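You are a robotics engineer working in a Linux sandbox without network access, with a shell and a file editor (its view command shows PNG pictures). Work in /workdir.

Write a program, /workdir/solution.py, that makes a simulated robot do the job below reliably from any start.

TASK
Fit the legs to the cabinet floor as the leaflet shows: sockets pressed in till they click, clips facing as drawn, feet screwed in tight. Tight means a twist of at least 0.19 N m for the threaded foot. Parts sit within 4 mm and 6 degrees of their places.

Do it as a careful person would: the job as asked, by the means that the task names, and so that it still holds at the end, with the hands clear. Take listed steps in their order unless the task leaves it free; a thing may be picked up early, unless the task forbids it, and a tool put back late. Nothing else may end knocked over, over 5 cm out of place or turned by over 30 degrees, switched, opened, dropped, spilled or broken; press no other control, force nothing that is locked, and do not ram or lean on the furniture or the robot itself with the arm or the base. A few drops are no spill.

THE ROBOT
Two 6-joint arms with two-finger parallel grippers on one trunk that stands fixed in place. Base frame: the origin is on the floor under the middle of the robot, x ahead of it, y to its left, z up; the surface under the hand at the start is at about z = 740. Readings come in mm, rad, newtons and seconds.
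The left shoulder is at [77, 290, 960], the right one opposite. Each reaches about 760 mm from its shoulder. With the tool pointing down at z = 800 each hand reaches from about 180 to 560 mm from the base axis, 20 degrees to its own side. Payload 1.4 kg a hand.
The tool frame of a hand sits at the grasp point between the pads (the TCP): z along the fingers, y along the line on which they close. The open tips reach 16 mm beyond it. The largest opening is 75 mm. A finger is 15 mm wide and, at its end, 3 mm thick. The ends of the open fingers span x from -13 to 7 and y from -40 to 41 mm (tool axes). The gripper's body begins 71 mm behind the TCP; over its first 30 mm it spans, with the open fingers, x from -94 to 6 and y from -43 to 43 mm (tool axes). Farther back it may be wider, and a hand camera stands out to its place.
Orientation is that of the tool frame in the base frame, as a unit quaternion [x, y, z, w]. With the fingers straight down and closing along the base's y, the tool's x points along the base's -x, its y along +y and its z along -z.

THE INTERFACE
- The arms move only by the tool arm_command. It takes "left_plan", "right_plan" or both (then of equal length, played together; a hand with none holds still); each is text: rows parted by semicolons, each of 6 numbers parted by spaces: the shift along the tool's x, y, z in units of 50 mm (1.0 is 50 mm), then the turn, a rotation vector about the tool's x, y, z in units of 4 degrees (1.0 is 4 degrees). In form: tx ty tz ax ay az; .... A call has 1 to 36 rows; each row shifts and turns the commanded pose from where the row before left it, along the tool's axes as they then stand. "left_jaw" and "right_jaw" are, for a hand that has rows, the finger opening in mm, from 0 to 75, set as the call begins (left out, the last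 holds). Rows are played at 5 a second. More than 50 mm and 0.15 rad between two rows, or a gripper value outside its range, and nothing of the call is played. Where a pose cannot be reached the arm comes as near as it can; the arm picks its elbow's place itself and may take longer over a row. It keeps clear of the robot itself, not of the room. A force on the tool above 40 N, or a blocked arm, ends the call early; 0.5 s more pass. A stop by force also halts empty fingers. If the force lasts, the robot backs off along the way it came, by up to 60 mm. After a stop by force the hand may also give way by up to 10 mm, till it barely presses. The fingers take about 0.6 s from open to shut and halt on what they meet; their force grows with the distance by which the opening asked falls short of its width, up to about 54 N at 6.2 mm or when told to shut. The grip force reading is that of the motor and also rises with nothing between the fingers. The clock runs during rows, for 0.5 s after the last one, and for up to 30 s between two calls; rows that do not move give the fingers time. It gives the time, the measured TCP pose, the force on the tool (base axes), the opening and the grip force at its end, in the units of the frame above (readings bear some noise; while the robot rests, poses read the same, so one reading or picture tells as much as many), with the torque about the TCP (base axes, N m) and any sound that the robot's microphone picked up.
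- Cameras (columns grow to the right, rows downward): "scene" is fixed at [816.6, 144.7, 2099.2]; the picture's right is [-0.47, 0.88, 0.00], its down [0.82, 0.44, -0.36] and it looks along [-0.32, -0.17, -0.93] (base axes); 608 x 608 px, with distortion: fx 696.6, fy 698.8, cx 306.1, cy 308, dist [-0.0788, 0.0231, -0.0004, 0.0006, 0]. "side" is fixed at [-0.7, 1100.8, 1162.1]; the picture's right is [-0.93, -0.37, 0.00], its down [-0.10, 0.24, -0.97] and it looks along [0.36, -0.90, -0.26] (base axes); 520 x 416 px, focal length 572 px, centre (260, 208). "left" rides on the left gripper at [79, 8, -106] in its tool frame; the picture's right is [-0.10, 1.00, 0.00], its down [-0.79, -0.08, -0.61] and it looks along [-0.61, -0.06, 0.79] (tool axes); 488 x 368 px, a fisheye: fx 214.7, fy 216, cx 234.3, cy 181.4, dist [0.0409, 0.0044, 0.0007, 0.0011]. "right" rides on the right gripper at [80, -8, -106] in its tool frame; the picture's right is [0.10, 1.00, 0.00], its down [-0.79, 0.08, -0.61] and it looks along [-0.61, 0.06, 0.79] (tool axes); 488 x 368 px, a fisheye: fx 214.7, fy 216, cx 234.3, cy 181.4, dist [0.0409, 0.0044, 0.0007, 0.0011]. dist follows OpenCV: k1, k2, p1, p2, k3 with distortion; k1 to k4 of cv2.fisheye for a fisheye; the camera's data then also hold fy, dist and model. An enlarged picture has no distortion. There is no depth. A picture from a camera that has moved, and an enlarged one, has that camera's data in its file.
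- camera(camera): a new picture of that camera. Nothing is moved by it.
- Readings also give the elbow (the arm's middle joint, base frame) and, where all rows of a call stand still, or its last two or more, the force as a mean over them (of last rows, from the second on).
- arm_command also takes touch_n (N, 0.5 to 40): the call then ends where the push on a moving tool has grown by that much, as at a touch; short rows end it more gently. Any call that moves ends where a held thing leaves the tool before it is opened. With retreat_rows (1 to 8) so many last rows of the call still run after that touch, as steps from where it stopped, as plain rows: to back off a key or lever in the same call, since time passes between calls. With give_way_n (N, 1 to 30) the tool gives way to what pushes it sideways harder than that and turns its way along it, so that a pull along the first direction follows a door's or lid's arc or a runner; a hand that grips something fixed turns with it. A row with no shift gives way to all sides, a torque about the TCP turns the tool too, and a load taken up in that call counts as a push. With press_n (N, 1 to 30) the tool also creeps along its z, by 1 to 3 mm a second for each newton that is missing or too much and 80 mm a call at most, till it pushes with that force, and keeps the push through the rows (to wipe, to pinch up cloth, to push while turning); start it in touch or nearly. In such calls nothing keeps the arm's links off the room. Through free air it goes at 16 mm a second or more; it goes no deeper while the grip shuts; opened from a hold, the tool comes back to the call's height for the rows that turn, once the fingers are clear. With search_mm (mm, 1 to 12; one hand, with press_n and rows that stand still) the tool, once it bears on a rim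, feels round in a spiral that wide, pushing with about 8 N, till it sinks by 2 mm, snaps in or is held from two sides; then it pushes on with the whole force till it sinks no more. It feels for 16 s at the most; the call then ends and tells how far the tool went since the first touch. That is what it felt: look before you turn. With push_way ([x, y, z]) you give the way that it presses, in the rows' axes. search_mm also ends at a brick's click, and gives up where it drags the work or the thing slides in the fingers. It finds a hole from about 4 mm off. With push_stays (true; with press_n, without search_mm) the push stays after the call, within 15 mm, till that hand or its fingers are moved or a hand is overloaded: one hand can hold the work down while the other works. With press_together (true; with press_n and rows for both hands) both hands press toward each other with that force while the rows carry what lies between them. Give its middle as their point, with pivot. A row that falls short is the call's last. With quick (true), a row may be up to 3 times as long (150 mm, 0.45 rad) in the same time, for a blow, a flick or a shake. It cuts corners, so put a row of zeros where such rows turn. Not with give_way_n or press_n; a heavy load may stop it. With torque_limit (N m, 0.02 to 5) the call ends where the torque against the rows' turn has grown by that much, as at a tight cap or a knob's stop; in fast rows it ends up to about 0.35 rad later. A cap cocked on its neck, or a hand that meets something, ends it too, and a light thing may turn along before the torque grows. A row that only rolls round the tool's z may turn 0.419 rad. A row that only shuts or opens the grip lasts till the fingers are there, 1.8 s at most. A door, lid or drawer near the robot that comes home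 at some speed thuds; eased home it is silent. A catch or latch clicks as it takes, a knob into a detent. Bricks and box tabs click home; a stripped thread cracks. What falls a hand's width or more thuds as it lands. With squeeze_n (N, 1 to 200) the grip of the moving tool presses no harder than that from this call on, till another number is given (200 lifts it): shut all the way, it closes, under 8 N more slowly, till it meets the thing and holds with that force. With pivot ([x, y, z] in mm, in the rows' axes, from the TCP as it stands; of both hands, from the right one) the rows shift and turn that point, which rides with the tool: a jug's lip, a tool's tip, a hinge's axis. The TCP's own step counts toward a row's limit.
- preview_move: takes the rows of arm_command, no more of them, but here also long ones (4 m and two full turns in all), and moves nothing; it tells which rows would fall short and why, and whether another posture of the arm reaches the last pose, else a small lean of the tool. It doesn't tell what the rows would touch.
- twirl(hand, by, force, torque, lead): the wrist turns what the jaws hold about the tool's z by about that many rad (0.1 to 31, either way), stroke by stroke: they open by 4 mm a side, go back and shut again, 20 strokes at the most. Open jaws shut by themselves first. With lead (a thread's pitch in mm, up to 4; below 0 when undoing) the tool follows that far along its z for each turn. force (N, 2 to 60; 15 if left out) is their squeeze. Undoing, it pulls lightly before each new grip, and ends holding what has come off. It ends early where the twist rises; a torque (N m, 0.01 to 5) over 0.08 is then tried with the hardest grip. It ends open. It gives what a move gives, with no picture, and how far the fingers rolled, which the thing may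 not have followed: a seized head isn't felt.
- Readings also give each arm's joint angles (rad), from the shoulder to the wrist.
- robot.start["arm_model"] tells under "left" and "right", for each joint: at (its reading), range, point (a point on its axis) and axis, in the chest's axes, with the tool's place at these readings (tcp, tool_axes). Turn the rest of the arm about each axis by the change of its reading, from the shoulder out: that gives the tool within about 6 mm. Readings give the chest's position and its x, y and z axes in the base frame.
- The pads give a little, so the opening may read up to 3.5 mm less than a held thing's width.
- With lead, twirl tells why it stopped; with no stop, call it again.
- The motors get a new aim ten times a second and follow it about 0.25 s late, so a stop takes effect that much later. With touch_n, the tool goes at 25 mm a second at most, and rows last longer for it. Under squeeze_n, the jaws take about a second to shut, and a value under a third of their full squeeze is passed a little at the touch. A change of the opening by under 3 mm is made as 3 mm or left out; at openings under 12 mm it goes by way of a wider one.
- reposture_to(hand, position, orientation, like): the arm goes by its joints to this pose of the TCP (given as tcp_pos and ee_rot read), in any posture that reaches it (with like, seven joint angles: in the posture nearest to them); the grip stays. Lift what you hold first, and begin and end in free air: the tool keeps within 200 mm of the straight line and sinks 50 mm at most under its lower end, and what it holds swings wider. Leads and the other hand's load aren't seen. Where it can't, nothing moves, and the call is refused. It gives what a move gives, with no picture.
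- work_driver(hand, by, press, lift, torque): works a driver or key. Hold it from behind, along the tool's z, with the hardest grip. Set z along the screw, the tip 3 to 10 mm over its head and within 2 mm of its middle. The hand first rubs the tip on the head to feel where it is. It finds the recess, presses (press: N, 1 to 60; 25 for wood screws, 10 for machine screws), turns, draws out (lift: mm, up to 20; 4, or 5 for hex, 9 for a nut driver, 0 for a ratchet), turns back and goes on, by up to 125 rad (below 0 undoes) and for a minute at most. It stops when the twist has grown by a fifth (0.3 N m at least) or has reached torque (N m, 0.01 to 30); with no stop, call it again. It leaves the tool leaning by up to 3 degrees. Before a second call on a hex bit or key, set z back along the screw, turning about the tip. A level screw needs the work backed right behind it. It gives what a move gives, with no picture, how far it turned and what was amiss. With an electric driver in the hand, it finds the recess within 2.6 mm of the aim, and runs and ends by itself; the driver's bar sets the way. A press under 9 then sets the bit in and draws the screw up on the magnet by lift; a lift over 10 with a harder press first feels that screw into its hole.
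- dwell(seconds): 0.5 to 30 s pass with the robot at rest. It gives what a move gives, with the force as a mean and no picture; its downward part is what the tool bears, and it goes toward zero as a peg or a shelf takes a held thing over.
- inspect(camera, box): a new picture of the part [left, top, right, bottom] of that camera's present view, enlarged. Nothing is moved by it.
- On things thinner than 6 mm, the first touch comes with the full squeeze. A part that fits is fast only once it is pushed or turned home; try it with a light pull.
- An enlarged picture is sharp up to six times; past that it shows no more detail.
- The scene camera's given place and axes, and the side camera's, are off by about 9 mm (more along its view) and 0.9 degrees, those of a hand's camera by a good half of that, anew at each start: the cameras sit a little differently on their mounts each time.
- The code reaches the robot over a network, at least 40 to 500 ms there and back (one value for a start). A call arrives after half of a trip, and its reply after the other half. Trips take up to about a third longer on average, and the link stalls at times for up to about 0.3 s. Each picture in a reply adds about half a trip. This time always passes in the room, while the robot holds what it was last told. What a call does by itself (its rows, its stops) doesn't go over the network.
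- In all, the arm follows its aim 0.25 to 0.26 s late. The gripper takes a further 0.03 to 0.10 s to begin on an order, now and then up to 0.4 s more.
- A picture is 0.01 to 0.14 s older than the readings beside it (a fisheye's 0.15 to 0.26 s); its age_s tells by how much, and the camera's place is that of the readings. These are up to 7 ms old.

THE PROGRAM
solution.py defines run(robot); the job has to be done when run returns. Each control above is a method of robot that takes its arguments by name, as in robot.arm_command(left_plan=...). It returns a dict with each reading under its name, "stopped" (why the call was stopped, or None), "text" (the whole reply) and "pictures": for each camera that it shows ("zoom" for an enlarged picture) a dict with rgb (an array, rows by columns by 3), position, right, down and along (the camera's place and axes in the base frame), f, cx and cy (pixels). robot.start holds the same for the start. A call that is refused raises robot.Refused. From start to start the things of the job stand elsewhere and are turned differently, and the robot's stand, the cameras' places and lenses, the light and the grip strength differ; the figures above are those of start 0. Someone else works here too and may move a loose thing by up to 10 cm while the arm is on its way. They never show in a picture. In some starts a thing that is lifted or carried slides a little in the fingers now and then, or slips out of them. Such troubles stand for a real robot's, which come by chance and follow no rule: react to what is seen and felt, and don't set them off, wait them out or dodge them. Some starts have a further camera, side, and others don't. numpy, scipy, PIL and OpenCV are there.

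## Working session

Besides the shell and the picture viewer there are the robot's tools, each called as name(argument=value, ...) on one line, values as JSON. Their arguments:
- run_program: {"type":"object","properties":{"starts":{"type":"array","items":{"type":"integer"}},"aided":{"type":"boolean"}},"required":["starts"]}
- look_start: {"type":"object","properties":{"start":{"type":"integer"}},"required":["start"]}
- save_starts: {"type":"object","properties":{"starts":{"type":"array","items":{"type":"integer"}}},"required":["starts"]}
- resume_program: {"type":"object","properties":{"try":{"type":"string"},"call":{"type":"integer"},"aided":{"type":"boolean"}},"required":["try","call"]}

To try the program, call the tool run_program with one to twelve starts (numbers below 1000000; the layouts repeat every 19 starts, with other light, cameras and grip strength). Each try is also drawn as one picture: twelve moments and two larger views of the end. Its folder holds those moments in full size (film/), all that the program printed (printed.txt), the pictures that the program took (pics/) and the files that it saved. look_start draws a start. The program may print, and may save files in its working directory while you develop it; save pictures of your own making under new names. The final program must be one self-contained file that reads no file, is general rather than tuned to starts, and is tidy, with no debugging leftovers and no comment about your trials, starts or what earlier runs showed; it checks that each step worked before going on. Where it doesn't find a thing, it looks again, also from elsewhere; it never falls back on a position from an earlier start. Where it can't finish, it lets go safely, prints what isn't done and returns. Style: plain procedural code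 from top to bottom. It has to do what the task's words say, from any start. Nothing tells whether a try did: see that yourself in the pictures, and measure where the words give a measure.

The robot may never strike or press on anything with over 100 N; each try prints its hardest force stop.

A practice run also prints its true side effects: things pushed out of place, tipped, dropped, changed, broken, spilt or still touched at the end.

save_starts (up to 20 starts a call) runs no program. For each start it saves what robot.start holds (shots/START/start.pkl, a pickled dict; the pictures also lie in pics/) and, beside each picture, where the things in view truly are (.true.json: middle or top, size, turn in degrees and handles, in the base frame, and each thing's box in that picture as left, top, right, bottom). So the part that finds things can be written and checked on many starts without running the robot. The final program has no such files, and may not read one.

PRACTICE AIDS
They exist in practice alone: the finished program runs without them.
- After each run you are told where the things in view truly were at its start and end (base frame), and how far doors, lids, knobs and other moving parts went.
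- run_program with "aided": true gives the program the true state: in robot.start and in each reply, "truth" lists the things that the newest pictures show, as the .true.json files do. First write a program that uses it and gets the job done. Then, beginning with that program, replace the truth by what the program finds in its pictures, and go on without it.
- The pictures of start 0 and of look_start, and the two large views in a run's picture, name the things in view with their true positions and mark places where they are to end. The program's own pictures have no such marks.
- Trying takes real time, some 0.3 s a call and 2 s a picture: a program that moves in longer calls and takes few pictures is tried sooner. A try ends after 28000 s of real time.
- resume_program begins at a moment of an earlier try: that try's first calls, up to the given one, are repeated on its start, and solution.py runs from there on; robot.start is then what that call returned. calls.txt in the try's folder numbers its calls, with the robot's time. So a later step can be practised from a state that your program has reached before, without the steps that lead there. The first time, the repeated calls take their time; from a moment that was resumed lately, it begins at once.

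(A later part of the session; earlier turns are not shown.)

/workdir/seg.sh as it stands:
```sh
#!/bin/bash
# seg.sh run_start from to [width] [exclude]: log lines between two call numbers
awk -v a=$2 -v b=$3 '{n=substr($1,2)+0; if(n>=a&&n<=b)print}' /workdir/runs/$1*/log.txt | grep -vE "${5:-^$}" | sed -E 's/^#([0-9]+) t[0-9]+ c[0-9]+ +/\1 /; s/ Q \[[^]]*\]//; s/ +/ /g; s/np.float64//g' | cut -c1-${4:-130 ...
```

```bash
cd /workdir; ./seg.sh 041_start74 140 153 150 "settle|look|  floor|held|zoom"; echo; ./seg.sh 041_start74 225 268 150 "settle|look|floor|found|truth [a-z]* \["; ./seg.sh 041_start74 268 310 170 "settle|look|floor|found [fcs]|truth [fcs]"|head -20
```

```text
141 truth touch socket [ 85. -160. 789.] est-truth [-0.3 0.1 -0.4] tilt 0/0.3 yaw -45.0 [768.0, 810.0]
142 push 16 r [ 82.1 -160.6 794.9] F [0.13, 0.93, 17.42] w 40.9 
143 push 28 r [ 79.9 -161.2 787.4] F [1.12, 1.3, 26.25] w 40.9 ['heard: snap']
144 push 37 r [ 77.8 -161.5 781.7] F [1.5, 1.18, 33.56] w 40.9 
145 eased r [ 94. -154.3 835. ] F [-0.2, 2.5, -12.7] w 40.9 
146 truth seated socket [ 96. -153. 817.] est-truth [ 0.4 -0.7 4.3] tilt 2/2.1 yaw -44.0 [795.0, 839.0]
150 truth DONE socket [ 96. -158. 782.] est-truth [-11. -2. -2.5] tilt 4/0.0 yaw -44.0 [758.0, 805.0]
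150 CHECKPOINT 150 done 2
151 SLID (6.7 1.8 0.0 | 0.0 0.0 1.3)
151 plan 5.1
151 MOVE ('socket', (-85.0, 160.0), 0, 0) left [-36. 271. 772.] pitch 5 w 41 

225 zoom (0.3 0.1 -0.3 | 0.4 -0.2 -0.1) 0.0 139 143 swell 0.0
225 truth held tube [-17. 69. 878.] est-truth [-5.2 -0.6 0.2] tilt 0/0.3 yaw -97.0 [825.0, 931.0]
228 truth hover tube [ 88. 164. 857.] est-truth [-2.9 -3.7 -0.2] tilt 0/0.1 yaw -96.0 [804.0, 910.0]
229 enter -0.1 l [ 85.5 159.8 865. ] F [-0.28, -0.9, 1.94] w 30.9 
230 seat -0.3 l [ 85.7 159.8 850.8] F [-0.51, 0.03, 3.85] w 30.9 
231 truth seated tube [ 88. 164. 827.] est-truth [-3.2 -3.6 -0.8] tilt 0/0.2 yaw -96.0 [774.0, 879.0]
235 truth DONE tube [ 87. 164. 826.] est-truth [-2. -4. 0.5] tilt 0/0.0 yaw -96.0 [774.0, 879.0]
235 CHECKPOINT 235 done 5
236 plan 5.3
236 MOVE ('tube', (85.0, -160.0), 0, 0) right [ 30. -264. 804.] pitch 5 w 32 
240 refit (-0.3 -0.5 -0.0 | -0.0 -0.0 0.0) 0.50
240 truth refit tube [ 43. -262. 804.] est-truth [-13.3 -2.8 0.5] tilt 0/0.0 yaw -90.0 [752.0, 857.0]
242 refit (0.3 0.4 -0.5 | -0.0 -0.0 0.0) 0.60
242 truth refit tube [ 43. -262. 804.] est-truth [-13. -2.5 -0. ] tilt 0/0.0 yaw -90.0 [752.0, 857.0]
244 down -0.8 r [ 30.2 -265.5 827.7] F [-0.03, 0.63, 2.11] w 48.7 
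246 shut r [ 30.1 -265.8 827.6] F [-2.14, 1.06, 3.38] w 31.1 
249 held (-0.1 -0.2 0.2 | -0.2 -0.2 0.0) -0.0 115 115 1
250 zoom (0.1 -0.0 -0.3 | -0.2 -0.1 0.0) -0.0 130 130 swell 0.1
250 truth held tube [ 2. -51. 877.] est-truth [-8. -1.7 -0.4] tilt 0/0.2 yaw -78.0 [824.0, 929.0]
256 truth hover tube [ 95. -156. 858.] est-truth [-10. -3.4 -0.9] tilt 0/0.2 yaw -78.0 [805.0, 910.0]
257 enter 1.1 r [ 85.5 -161.5 864.9] F [-0.09, 0.5, 1.91] w 31.1 
258 seat 2.2 r [ 85.8 -161.2 852. ] F [3.52, 0.67, 6.57] w 31.1 
259 seat 0.3 r [ 85.4 -160.7 850.1] F [2.65, 0.66, 13.37] w 31.1 
260 truth seated tube [ 96. -158. 829.] est-truth [-10.9 -2.8 -2.2] tilt 0/0.3 yaw -78.0 [777.0, 882.0]
264 truth DONE tube [ 96. -161. 828.] est-truth [-11. 1. -1.5] tilt 4/0.0 yaw -78.0 [775.0, 882.0]
264 CHECKPOINT 264 done 6
265 plan 10.2
265 MOVE ('tube', (-85.0, 160.0), 0, 0) right [ 126. -289. 804.] pitch 10 w 32 
267 refit (-0.6 1.3 -0.0 | -0.0 -0.0 -0.0) 0.15
267 SETBACK a tube isn't seen where it was 
299 truth clip [ -50. -361. 759.] est-truth [-14.7 -1.4 0. ] tilt 0/0.0 yaw -84.0/-85.2 [752.0, 766.0]
299 truth clip [-133. -360. 759.] est-truth [-15.2 1.3 0. ] tilt 0/0.0 yaw -92.0/-93.1 [752.0, 766.0]
299 truth clip [-50. 376. 759.] est-truth [ 1.9 0.7 -0. ] tilt 0/0.0 yaw 143.0/141.9 [752.0, 766.0]
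299 truth clip [-134. 378. 759.] est-truth [1.8 1.8 0. ] tilt 0/0.0 yaw 147.0/145.3 [752.0, 766.0]
299 truth foot [ 37. -377. 774.] est-truth [-15.9 -2.3 -0. ] tilt 0/0.0 yaw 114.0 [752.0, 796.0]
299 truth foot [120. 345. 774.] est-truth [ 1. -4.4 -0. ] tilt 0/0.0 yaw -90.0 [752.0, 796.0]
299 truth foot [ 120. -345. 774.] est-truth [-15.2 -4.3 -0. ] tilt 0/0.0 yaw -90.0 [752.0, 796.0]
299 truth foot [ 81. 421. 774.] est-truth [ 3. -3.4 -0. ] tilt 0/0.0 yaw -162.0 [752.0, 796.0]
299 found tube (0, 90) [219. 405. 756.] 0.49 [('tube', (0, 90), 0.33, 0.49)]
299 truth tube [217. 411. 756.] est-truth [ 2.1 -6.4 0. ] tilt 90/90.0 yaw 91.0 [733.0, 778.0]
299 found tube (0, 0) [ 125. -289. 804.] 0.33 [('tube', (0, 0), 0.36, 0.33)]
299 truth tube [ 139. -284. 804.] est-truth [-13.6 -5. 0.5] tilt 0/0.0 yaw -169.0 [752.0, 857.0]
```

```bash
cd /workdir && cat dev.json && cat exp.py && wc -l src/*.py && cat src/o_clips.py
```

```text
{"until":99,"tmax":4200}
real_work=work
real_plan=plan_rub
rng=np.random.default_rng(5)
def plan_rub(arms,parts,clip):
    DEV.update(prefer={int(rng.choice([0,0,75])):15},depth=float(rng.choice([0.5,1.3,2.1,2.9])),top=float(rng.choice([-1,0,1,2])),watch=1)
    return real_plan(arms,parts,clip)
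real_measure=measure_clip
def measure_clip(*a):
    if DEV['robot'].n>900: flush_views();raise KeyboardInterrupt
    return real_measure(*a)
def work(arms,parts):
    global rng
    start=int(os.getcwd().split('start')[-1].split('_')[0].split('/')[0]);rng=np.random.default_rng(start)
    h=HOLES[3] if start in(128,129,132,116) else HOLES[0] if start in (130,114,126) else HOLES[2]
    JOB[:]=[s for s in JOB if s[1]==h]
    for trial in range(30):
        real_work(arms,parts)
        if open_steps(parts) or loose_feet(parts): break
        try:
            park(arms,parts);arms[0]['robot'].dwell(seconds=25)
            log('TRIAL END');leg_state(h,'later')
            cl=[p for p in parts if p['kind']=='clip']
            for p in cl:
                for key in('set','rubs','tries','rounds','aim'): p.pop(key,0)
            jog_leg(arms,parts,max(cl,key=lambda p:p['goal'][2,3]),-0.3*(trial%2))
        except RuntimeError as e:
            log('SETBACK',e);free_hands(arms,parts)
   102 src/a_kin.py
    56 src/b_cam.py
    32 src/b_dev.py
   131 src/c_fit.py
   108 src/d_shapes.py
    49 src/e_locate.py
    83 src/f_arm.py
    94 src/g_move.py
    69 src/h_look.py
   199 src/i_find.py
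   204 src/j_plan.py
    57 src/k_travel.py
   109 src/l_survey.py
   213 src/m_handle.py
   109 src/n_screw.py
   221 src/o_clips.py
   106 src/y_run.py
    50 src/z_dev.py
  1992 total

# A clip's plate all but outweighs its ring, so it tips over the rim that it rests on unless it lies well inward.
RIM = 20.3

def look_at(arm, parts, point, way):
    """A picture that shows a point clear of the fingers, from low down and looking about along this way or against it."""
    swing, slope, far, heading, pitch = (v.ravel() for v in np.meshgrid(
        np.radians(np.arange(-180, 180, 15)), [0.6, 0.9, 1.3], [170, 220], np.arange(-180, 180, 20), [-20, 0, 20, 40]))
    poses = pointing([0, 0, 0], heading, pitch)
    eye = point + far[:, None] * unit(UP + slope[:, None] * (turn(np.multiply.outer(swing, UP)) @ way))
    poses[:, :3, 3] = eye - moved(poses, arm["mount"][:3, 3])
    sight = unit(moved(np.linalg.inv(poses @ arm["mount"]), point))
    hand = unit(moved(np.linalg.inv(arm["mount"]), np.vstack(jaw_pieces(75))))
    good = np.flatnonzero((sight[:, 2] > 0.8) & (np.abs(sight[:, 1]) < 0.5) & ((sight @ hand.T).max(1) < 0.965))
    Q = joints_for(arm, poses[good])
    cost = (3 * np.arcsin(np.abs(np.sin(swing))) + np.abs(swing) / 5 + far / 100 - 2 * slope)[good] + 0.5 * np.linalg.norm(Q - arm["q"], axis=1)
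    reached = leeway(arm["chain"], Q) > 0.08
    check(reached.any(), "a pose is out of reach")
    Q = Q[reached][np.argsort(cost[reached])[:400]]
    travel(arm, parts, Q[np.minimum(room_for(arm, Q, hand_skin(75), obstacles(arm, parts)), 18).argmax()], 3, 75)
    return look(arm, parts)

def clip_pose(goal, x):
    """A clip's pose on its leg, from its shift outward, aside and up, its roll and tip over the rim, and its turn."""
    return goal @ frame(turn(x[5] * UP)) @ frame(turn([x[3], x[4], 0]), [RIM, x[1], x[2]]) @ frame(p=[x[0] - RIM, 0, 0])

def place_by_socket(zoom, socket):
    """Corrects the place of an enlarged picture by the outline of a seated socket in it."""
    orange = cv2.dilate((tints(zoom)[..., 1] > 0).astype(np.uint8), np.ones((13, 13)))
    tube = paint(zoom, [drum(17, HEIGHT["socket"] - 5, 125), drum(29, 120, 134)], socket["T"], 3)
    x, matched, seen, _ = fit_edges([dict(zoom, hidden=zoom["hidden"] | orange | tube)], lambda eye: outline(SHAPES["socket"][1:], eye, DARK, 1.0),
                                    lambda x: frame(p=x) @ socket["T"], [1.5] * 3, sharpened(zoom), None, 0.5)
    log("  socket", x, matched, seen)  #DEV
    if matched > 0.7 * seen + 10:
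        zoom["T"] = frame(p=-x) @ zoom["T"]

def measure_clip(arm, parts, clip):
    """Finds how a clip lies on its leg, from beside its plate."""
    goal, hole = clip["goal"], clip["hole"]
    socket = next(p for p in parts if p["kind"] == "socket" and p.get("hole") == hole)
    leg = [drum(16.5, goal[2, 3] + HEIGHT["clip"], MOUTH["clip"]) + [*hole, 0]]
    over = [p for p in parts if p["kind"] in ("clip", "foot") and p.get("hole") and p["T"][2, 3] > goal[2, 3] + 10]
    edges, doubt = part_edges("clip", 1.0), [3, 2, 0.6, 0.03, 0.5, 3]
    turns = np.radians(np.arange(-180, 180, 6))
    for swing in (0, 0, 0.6, -0.6, 1.2, -1.2):
        side = unit(clip["T"][:3, 1] * [1, 1, 0])
        side = turn(swing * UP) @ side * np.copysign(1, -side[:2] @ hole)
        view = look_at(arm, parts, moved(clip["T"], [15, 0, 7]), side)
        zoom = close_up(arm, view, np.vstack([moved(goal, drum(42, 0, 14)), *hulls([socket])]))
        place_by_socket(zoom, socket)
        view, zoom = (dict(v, hidden=v["hidden"] | paint(v, leg, grow=2)) for v in hiding([view, zoom], over))
        cover = np.array([colour_at(view, "clip", goal @ frame(turn(a * UP))).sum() for a in turns])
        peaks = np.flatnonzero((cover >= np.roll(cover, 1)) & (cover > np.roll(cover, -1)))
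        fits = []
        for a in (clip.get("lie", np.zeros(6))[5], *turns[peaks[np.argsort(-cover[peaks])[:3]]]):
            for out, tip in ((-1, 0), (0, 0.24)):
                x = fit_edges([view], edges, lambda x: clip_pose(goal, x), doubt, (6, 4, 3, 2), [out, 0, 0, 0, tip, a], 0.5)[0]
                fits.append(fit_edges([zoom], edges, lambda x: clip_pose(goal, x), doubt, sharpened(zoom)[1:], x, 0.7))
        x, matched, seen, _ = max(fits, key=lambda fit: fit[1] ** 1.5 / (fit[2] + 20))
        x[5] = (x[5] + np.pi) % (2 * np.pi) - np.pi
        log("  CLIP", zoom["n"], show(x), matched, seen, moved(np.linalg.inv(clip_pose(goal, x)), view["T"][:3, 3]).round())  #DEV
        fit_edges([zoom], edges, lambda x: clip_pose(goal, x), doubt, (2,), x, 0.7); KEPT[-1]["fit"] = zoom.get("fit")  #DEV
        if matched > 0.35 * seen + 10 and np.abs(x[:3]).max() < 6:
            clip.update(lie=x, T=clip_pose(goal, x))
            eye = moved(np.linalg.inv(clip["T"]), view["T"][:3, 3])
            if matched > 0.5 * seen + 15 and (swing or abs(x[5]) > 0.35 or abs(eye[0] - 15) < 1.2 * abs(eye[1])):
                return
    check(False, "a clip isn't seen on its leg")

def sits_well(lie, degrees):
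    return np.hypot(max(lie[4], 0), lie[5]) < np.radians(degrees) and abs(lie[3]) < 0.07 and np.linalg.norm(lie[:2]) < 3.2

def list_rubs(opening):
    """The tool's poses in a clip's frame in which a fingertip just touches the face of its plate, and their costs."""
    if opening:
        side, lean, out, spin = (v.ravel() for v in np.meshgrid([-90, 90], np.r_[-55:-24:5, 45:66:5], [3, 8, 14], np.arange(-40, 41, 8)))
        tools = (frame(turn(np.outer(np.radians(spin), UP))) @ frame(turn(np.outer(np.radians(out), [0, 1, 0])))
                 @ pointing([0, 0, 0], side, lean))
        cost = (lean / 35) ** 2 + ((out - 6) / 6) ** 2 + (spin / 14) ** 2
        fingers = np.array([np.vstack(finger_pieces(opening)[0::2][int(T[0, 1] > 0)]) for T in tools])
    else:
        side, lean, spin = (v.ravel() for v in np.meshgrid(np.radians(np.arange(-90, 91, 15)), np.arange(10, 56, 7.5), np.arange(0, 360, 20)))
        tools = frame(turn(np.radians(lean)[:, None] * np.column_stack([-np.sin(side), np.cos(side), 0 * side]))) @ pointing([0, 0, 0], spin)
        cost = (lean / 25) ** 2
        fingers = np.tile(np.vstack(finger_pieces(0)[0::2]), (len(tools), 1, 1))
    corners = fingers @ np.swapaxes(tools[:, :3, :3], 1, 2)
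    tip = fingers[0, :, 2] > 0
    first = corners[:, tip, 0].min(1)
    weights = np.exp((first[:, None] - corners[:, tip, 0]) / 1.5)
    touch = np.sum(weights[..., None] * corners[:, tip], 1) / weights.sum(1)[:, None]
    tools[:, :3, 3] = [36, 0, 8.5] - np.column_stack([first, touch[:, 1:]])
    good = (corners[:, ~tip, 0].min(1) > first + 0.5) & (tools[:, 0, 0] < 0.35 + opening)
    return tools[good], cost[good]

RUBS = {opening: list_rubs(opening) for opening in (75, 0)}

def plan_rub(arms, parts, clip):
    """The arm, its opening and pose at a clip's plate, and the turns through which to rub the clip, as far toward its goal as it can."""
    yaw, aim = clip["lie"][5], clip.get("aim", 0)
    poses = clip["goal"] @ frame(turn(np.outer(np.linspace(yaw, aim, int(abs(yaw - aim) / 0.17) + 2), UP)))
    best = (np.inf,)
    for arm, (opening, (tools, cost)) in itertools.product(arms, RUBS.items()):
        solids = obstacles(arm, parts, [clip], 6)
        cost, alive = cost + DEV.get("prefer", {}).get(opening, 0), np.arange(len(tools))
        for hand, used in clip.get("rubs", ()):
            cost += 1.5 * (hand == arm["hand"]) * (np.abs(tools - used)[:, :3, :3].max((1, 2)) < 0.2)
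        spare, room = np.full((2, len(tools)), np.inf)
        for i, pose in enumerate(poses):
            T = pose @ frame(p=[(-2, 0, 0), (7, 0, -6), (7, 0, 22)]) @ tools[alive, None]
            Q = joints_for(arm, T)
            spare[alive] = np.minimum(spare[alive], leeway(arm["chain"], Q).min(1)) * (above_ground(T[:, 1], np.vstack(PALM + CAMERA)) > 5)
            Q, alive = Q[spare[alive] > 0.04], alive[spare[alive] > 0.04]
            for k in range(3):
                if len(alive):
                    room[alive] = np.minimum(room[alive], room_for(arm, Q[:, k], hand_skin(opening), solids))
                    Q, alive = Q[room[alive] > 3], alive[room[alive] > 3]
            if not len(alive):
                break
            total = cost[alive] + 300 / (room[alive] ** 2 + 5) + 0.25 / spare[alive] + (i < len(poses) - 1) * (12 + 4 * (len(poses) - i))
            if total.min() < best[0] and (i > 1 or i == len(poses) - 1):
                best = (total.min(), arm, opening, tools[alive[total.argmin()]], poses[:i + 1])
    log("  plan %.1f" % best[0])  #DEV
    return best[1:]

def creep(arm, Q, step):
    """Moves slowly through Q, and then leads on those joints that friction has kept short of its end."""
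    go(arm, Q, step=step, wait=2)
    for _ in range(2):
        short = np.maximum((Q[-1] - arm["q"]) * arm["way"], 0) * arm["way"]
        if np.linalg.norm(forward(arm["chain"], arm["q"])[1][:3] @ short) < 1.2:
            break
        go(arm, [arm["goal"] + 0.7 * short], step=step, wait=2)
    log("  creep", ((Q[-1] - arm["q"]) * arm["way"] * 1e3).round(), DEV["where"]())  #DEV

def rub(arms, parts, clip, arm, opening, tool, poses):
    """Pushes a clip's plate inward with a fingertip, lifts it level and draws it round by friction, and eases off."""
    at = lambda pose, out, up: pose @ frame(p=[out, 0, up]) @ tool
    turning = np.linalg.norm(gap(poses[0], poses[-1])) > 0.04
    depth = (1.4, 2.2, 0.6, 3.0)[len(clip.setdefault("rubs", [])) % 4]
    top = 0
    depth, top = DEV.get("depth", depth), DEV.get("top", top)  #DEV
    drop = 2 + 17 * np.clip(clip["lie"][4], 0, 0.28)
    log("RUB", clip["hole"], clip["goal"][2, 3], arm["hand"], len(poses), "x", tool[:3, 0], "z", tool[:3, 2], "o %d" % opening, "depth %.1f,%.1f drop %.1f" % (depth, top, drop), show(clip["lie"]))  #DEV
    tip = moved(np.linalg.inv(tool), [36, 0, 8.5])  #DEV
    DEV["where"] = lambda: (moved(np.linalg.inv(DEV["pose"]) @ true_pose(arm), tip) - moved(tool, tip)).round(1)  #DEV
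    DEV["pose"] = poses[0]  #DEV
    park(arms, parts, arm)
    clip["rubs"].append((arm["hand"], tool))
    travel(arm, parts, joints_for(arm, at(poses[0], 7, 22)), 2, opening)
    straight(arm, at(poses[0], 7, -drop), step=12, wait=2)
    look(arm, parts)
    settle(arm, at(poses[0], 5, -drop), unit(UP - poses[0][:3, 0]), within=1.3, tries=3, run_up=3)
    log("  settled", DEV["where"]())  #DEV
    look(arm, parts) if DEV.get("watch") else None  #DEV
    creep(arm, joints_for(arm, np.array([at(poses[0], 3, 0.5 - drop), at(poses[0], -depth, top)]), arm["way"]), 2)
    leg_state(clip["hole"], "lifted")  #DEV
    keep(view_of(order(arm, "camera", camera=arm["hand"])["pictures"][arm["hand"]])) if DEV.get("watch") else None  #DEV
    if turning:
        DEV["pose"] = poses[-1]  #DEV
        creep(arm, joints_for(arm, at(poses[1:], -depth, top), arm["way"]), 4)
        leg_state(clip["hole"], "drawn")  #DEV
    straight(arm, at(poses[-1], 3, top + 1), step=1.2)
    straight(arm, at(poses[-1], 7, 22), step=12)
    leg_state(clip["hole"], "left")  #DEV
    clip.update(T=poses[-1], lie=gap(clip["goal"], poses[-1]))

def jog_leg(arms, parts, clip, by):
    """Leans a leg toward a clip's plate and spins it by so many rad, holding its foot too lightly to undo it.

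    The clip tips, jams and goes along. The ring of a clip under it is left as far toward that plate as it goes.
    """
    hole, way = clip["hole"], unit(clip["T"][:3, 0] * [1, 1, 0])
    arm, poses = plan_strokes(arms, parts, hole)
    steps = min(int(abs(by) / np.radians(10)) + 1, len(poses) - 1)
    by = np.sign(by) * min(abs(by), np.radians(10) * steps)
    poses = poses[steps:] if by > 0 else poses[:-steps]
    pose = poses[np.abs(poses[:, :3, 1] @ way).argmax()]
    poses = frame(turn(np.outer(np.linspace(0, by, steps + 1), UP)) @ pose[:3, :3], pose[:3, 3])
    log("JOG", hole, arm["hand"], "%.0f" % np.degrees(by))  #DEV
    come_to_foot(arms, arm, parts, pose)
    stay(arm, 1, 0, squeeze_n=4)
    stay(arm, 2)
    go(arm, joints_for(arm, leaning(hole, way, 5) @ poses[[0, *range(steps + 1)]]), step=8)
    leg_state(hole, "rocked")  #DEV
    go(arm, [joints_for(arm, leaning(hole, way, 1.5) @ poses[-1])], step=4, wait=2)
    stay(arm, 2, 75)
    straight(arm, raised(true_pose(arm), 40), step=20)
    leg_state(hole, "righted")  #DEV
    clip["lie"][4:] = 0.26, clip["lie"][5] + by
    clip["T"] = clip_pose(clip["goal"], clip["lie"])

def set_clips(arms, parts, hole):
    """Brings a leg's clips, which screwing drags round and tips, level and to face as drawn."""
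    clips = sorted((p for p in parts if p["kind"] == "clip" and p.get("hole") == hole), key=lambda p: p["goal"][2, 3])
    lower, upper = clips[0], clips[-1]
    arm = arms[int(hole[1] < 0)]
    for clip in clips:
        clip["rounds"] = clip.get("rounds", 0) + 1
    for _ in range(8 * len(clips)):
        park(arms, parts, arm)
        follow_floor(arms, parts)
        for clip in clips[::-1]:
            measure_clip(arm, parts, clip)
        leg_state(hole, "seen")  #DEV
        upper["tries"] = upper.get("tries", 0) + 1
        degrees = min(4.2 + 0.2 * upper["tries"] / len(clips), 5.2)
        if all(sits_well(clip["lie"], degrees) for clip in clips):
            for clip in clips:
                clip["set"] = True
            return
        # The upper clip's weight levels the lower one, and turning the lower one upsets the upper, unless that is far round.
        near = abs(upper["lie"][5]) < 0.35
        clip = lower if near and (abs(lower["lie"][5]) > np.radians(degrees - 0.8) or sits_well(upper["lie"], degrees)) else upper
        if clip is not lower and near and clip["lie"][4] > 0.07:
            jog_leg(arms, parts, clip, 0)
        plan = plan_rub(arms, parts, clip)
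        if plan:
            rub(arms, parts, clip, *plan)
        else:
            jog_leg(arms, parts, upper, -upper["lie"][5])
    check(False, "a clip doesn't stay as drawn")
```

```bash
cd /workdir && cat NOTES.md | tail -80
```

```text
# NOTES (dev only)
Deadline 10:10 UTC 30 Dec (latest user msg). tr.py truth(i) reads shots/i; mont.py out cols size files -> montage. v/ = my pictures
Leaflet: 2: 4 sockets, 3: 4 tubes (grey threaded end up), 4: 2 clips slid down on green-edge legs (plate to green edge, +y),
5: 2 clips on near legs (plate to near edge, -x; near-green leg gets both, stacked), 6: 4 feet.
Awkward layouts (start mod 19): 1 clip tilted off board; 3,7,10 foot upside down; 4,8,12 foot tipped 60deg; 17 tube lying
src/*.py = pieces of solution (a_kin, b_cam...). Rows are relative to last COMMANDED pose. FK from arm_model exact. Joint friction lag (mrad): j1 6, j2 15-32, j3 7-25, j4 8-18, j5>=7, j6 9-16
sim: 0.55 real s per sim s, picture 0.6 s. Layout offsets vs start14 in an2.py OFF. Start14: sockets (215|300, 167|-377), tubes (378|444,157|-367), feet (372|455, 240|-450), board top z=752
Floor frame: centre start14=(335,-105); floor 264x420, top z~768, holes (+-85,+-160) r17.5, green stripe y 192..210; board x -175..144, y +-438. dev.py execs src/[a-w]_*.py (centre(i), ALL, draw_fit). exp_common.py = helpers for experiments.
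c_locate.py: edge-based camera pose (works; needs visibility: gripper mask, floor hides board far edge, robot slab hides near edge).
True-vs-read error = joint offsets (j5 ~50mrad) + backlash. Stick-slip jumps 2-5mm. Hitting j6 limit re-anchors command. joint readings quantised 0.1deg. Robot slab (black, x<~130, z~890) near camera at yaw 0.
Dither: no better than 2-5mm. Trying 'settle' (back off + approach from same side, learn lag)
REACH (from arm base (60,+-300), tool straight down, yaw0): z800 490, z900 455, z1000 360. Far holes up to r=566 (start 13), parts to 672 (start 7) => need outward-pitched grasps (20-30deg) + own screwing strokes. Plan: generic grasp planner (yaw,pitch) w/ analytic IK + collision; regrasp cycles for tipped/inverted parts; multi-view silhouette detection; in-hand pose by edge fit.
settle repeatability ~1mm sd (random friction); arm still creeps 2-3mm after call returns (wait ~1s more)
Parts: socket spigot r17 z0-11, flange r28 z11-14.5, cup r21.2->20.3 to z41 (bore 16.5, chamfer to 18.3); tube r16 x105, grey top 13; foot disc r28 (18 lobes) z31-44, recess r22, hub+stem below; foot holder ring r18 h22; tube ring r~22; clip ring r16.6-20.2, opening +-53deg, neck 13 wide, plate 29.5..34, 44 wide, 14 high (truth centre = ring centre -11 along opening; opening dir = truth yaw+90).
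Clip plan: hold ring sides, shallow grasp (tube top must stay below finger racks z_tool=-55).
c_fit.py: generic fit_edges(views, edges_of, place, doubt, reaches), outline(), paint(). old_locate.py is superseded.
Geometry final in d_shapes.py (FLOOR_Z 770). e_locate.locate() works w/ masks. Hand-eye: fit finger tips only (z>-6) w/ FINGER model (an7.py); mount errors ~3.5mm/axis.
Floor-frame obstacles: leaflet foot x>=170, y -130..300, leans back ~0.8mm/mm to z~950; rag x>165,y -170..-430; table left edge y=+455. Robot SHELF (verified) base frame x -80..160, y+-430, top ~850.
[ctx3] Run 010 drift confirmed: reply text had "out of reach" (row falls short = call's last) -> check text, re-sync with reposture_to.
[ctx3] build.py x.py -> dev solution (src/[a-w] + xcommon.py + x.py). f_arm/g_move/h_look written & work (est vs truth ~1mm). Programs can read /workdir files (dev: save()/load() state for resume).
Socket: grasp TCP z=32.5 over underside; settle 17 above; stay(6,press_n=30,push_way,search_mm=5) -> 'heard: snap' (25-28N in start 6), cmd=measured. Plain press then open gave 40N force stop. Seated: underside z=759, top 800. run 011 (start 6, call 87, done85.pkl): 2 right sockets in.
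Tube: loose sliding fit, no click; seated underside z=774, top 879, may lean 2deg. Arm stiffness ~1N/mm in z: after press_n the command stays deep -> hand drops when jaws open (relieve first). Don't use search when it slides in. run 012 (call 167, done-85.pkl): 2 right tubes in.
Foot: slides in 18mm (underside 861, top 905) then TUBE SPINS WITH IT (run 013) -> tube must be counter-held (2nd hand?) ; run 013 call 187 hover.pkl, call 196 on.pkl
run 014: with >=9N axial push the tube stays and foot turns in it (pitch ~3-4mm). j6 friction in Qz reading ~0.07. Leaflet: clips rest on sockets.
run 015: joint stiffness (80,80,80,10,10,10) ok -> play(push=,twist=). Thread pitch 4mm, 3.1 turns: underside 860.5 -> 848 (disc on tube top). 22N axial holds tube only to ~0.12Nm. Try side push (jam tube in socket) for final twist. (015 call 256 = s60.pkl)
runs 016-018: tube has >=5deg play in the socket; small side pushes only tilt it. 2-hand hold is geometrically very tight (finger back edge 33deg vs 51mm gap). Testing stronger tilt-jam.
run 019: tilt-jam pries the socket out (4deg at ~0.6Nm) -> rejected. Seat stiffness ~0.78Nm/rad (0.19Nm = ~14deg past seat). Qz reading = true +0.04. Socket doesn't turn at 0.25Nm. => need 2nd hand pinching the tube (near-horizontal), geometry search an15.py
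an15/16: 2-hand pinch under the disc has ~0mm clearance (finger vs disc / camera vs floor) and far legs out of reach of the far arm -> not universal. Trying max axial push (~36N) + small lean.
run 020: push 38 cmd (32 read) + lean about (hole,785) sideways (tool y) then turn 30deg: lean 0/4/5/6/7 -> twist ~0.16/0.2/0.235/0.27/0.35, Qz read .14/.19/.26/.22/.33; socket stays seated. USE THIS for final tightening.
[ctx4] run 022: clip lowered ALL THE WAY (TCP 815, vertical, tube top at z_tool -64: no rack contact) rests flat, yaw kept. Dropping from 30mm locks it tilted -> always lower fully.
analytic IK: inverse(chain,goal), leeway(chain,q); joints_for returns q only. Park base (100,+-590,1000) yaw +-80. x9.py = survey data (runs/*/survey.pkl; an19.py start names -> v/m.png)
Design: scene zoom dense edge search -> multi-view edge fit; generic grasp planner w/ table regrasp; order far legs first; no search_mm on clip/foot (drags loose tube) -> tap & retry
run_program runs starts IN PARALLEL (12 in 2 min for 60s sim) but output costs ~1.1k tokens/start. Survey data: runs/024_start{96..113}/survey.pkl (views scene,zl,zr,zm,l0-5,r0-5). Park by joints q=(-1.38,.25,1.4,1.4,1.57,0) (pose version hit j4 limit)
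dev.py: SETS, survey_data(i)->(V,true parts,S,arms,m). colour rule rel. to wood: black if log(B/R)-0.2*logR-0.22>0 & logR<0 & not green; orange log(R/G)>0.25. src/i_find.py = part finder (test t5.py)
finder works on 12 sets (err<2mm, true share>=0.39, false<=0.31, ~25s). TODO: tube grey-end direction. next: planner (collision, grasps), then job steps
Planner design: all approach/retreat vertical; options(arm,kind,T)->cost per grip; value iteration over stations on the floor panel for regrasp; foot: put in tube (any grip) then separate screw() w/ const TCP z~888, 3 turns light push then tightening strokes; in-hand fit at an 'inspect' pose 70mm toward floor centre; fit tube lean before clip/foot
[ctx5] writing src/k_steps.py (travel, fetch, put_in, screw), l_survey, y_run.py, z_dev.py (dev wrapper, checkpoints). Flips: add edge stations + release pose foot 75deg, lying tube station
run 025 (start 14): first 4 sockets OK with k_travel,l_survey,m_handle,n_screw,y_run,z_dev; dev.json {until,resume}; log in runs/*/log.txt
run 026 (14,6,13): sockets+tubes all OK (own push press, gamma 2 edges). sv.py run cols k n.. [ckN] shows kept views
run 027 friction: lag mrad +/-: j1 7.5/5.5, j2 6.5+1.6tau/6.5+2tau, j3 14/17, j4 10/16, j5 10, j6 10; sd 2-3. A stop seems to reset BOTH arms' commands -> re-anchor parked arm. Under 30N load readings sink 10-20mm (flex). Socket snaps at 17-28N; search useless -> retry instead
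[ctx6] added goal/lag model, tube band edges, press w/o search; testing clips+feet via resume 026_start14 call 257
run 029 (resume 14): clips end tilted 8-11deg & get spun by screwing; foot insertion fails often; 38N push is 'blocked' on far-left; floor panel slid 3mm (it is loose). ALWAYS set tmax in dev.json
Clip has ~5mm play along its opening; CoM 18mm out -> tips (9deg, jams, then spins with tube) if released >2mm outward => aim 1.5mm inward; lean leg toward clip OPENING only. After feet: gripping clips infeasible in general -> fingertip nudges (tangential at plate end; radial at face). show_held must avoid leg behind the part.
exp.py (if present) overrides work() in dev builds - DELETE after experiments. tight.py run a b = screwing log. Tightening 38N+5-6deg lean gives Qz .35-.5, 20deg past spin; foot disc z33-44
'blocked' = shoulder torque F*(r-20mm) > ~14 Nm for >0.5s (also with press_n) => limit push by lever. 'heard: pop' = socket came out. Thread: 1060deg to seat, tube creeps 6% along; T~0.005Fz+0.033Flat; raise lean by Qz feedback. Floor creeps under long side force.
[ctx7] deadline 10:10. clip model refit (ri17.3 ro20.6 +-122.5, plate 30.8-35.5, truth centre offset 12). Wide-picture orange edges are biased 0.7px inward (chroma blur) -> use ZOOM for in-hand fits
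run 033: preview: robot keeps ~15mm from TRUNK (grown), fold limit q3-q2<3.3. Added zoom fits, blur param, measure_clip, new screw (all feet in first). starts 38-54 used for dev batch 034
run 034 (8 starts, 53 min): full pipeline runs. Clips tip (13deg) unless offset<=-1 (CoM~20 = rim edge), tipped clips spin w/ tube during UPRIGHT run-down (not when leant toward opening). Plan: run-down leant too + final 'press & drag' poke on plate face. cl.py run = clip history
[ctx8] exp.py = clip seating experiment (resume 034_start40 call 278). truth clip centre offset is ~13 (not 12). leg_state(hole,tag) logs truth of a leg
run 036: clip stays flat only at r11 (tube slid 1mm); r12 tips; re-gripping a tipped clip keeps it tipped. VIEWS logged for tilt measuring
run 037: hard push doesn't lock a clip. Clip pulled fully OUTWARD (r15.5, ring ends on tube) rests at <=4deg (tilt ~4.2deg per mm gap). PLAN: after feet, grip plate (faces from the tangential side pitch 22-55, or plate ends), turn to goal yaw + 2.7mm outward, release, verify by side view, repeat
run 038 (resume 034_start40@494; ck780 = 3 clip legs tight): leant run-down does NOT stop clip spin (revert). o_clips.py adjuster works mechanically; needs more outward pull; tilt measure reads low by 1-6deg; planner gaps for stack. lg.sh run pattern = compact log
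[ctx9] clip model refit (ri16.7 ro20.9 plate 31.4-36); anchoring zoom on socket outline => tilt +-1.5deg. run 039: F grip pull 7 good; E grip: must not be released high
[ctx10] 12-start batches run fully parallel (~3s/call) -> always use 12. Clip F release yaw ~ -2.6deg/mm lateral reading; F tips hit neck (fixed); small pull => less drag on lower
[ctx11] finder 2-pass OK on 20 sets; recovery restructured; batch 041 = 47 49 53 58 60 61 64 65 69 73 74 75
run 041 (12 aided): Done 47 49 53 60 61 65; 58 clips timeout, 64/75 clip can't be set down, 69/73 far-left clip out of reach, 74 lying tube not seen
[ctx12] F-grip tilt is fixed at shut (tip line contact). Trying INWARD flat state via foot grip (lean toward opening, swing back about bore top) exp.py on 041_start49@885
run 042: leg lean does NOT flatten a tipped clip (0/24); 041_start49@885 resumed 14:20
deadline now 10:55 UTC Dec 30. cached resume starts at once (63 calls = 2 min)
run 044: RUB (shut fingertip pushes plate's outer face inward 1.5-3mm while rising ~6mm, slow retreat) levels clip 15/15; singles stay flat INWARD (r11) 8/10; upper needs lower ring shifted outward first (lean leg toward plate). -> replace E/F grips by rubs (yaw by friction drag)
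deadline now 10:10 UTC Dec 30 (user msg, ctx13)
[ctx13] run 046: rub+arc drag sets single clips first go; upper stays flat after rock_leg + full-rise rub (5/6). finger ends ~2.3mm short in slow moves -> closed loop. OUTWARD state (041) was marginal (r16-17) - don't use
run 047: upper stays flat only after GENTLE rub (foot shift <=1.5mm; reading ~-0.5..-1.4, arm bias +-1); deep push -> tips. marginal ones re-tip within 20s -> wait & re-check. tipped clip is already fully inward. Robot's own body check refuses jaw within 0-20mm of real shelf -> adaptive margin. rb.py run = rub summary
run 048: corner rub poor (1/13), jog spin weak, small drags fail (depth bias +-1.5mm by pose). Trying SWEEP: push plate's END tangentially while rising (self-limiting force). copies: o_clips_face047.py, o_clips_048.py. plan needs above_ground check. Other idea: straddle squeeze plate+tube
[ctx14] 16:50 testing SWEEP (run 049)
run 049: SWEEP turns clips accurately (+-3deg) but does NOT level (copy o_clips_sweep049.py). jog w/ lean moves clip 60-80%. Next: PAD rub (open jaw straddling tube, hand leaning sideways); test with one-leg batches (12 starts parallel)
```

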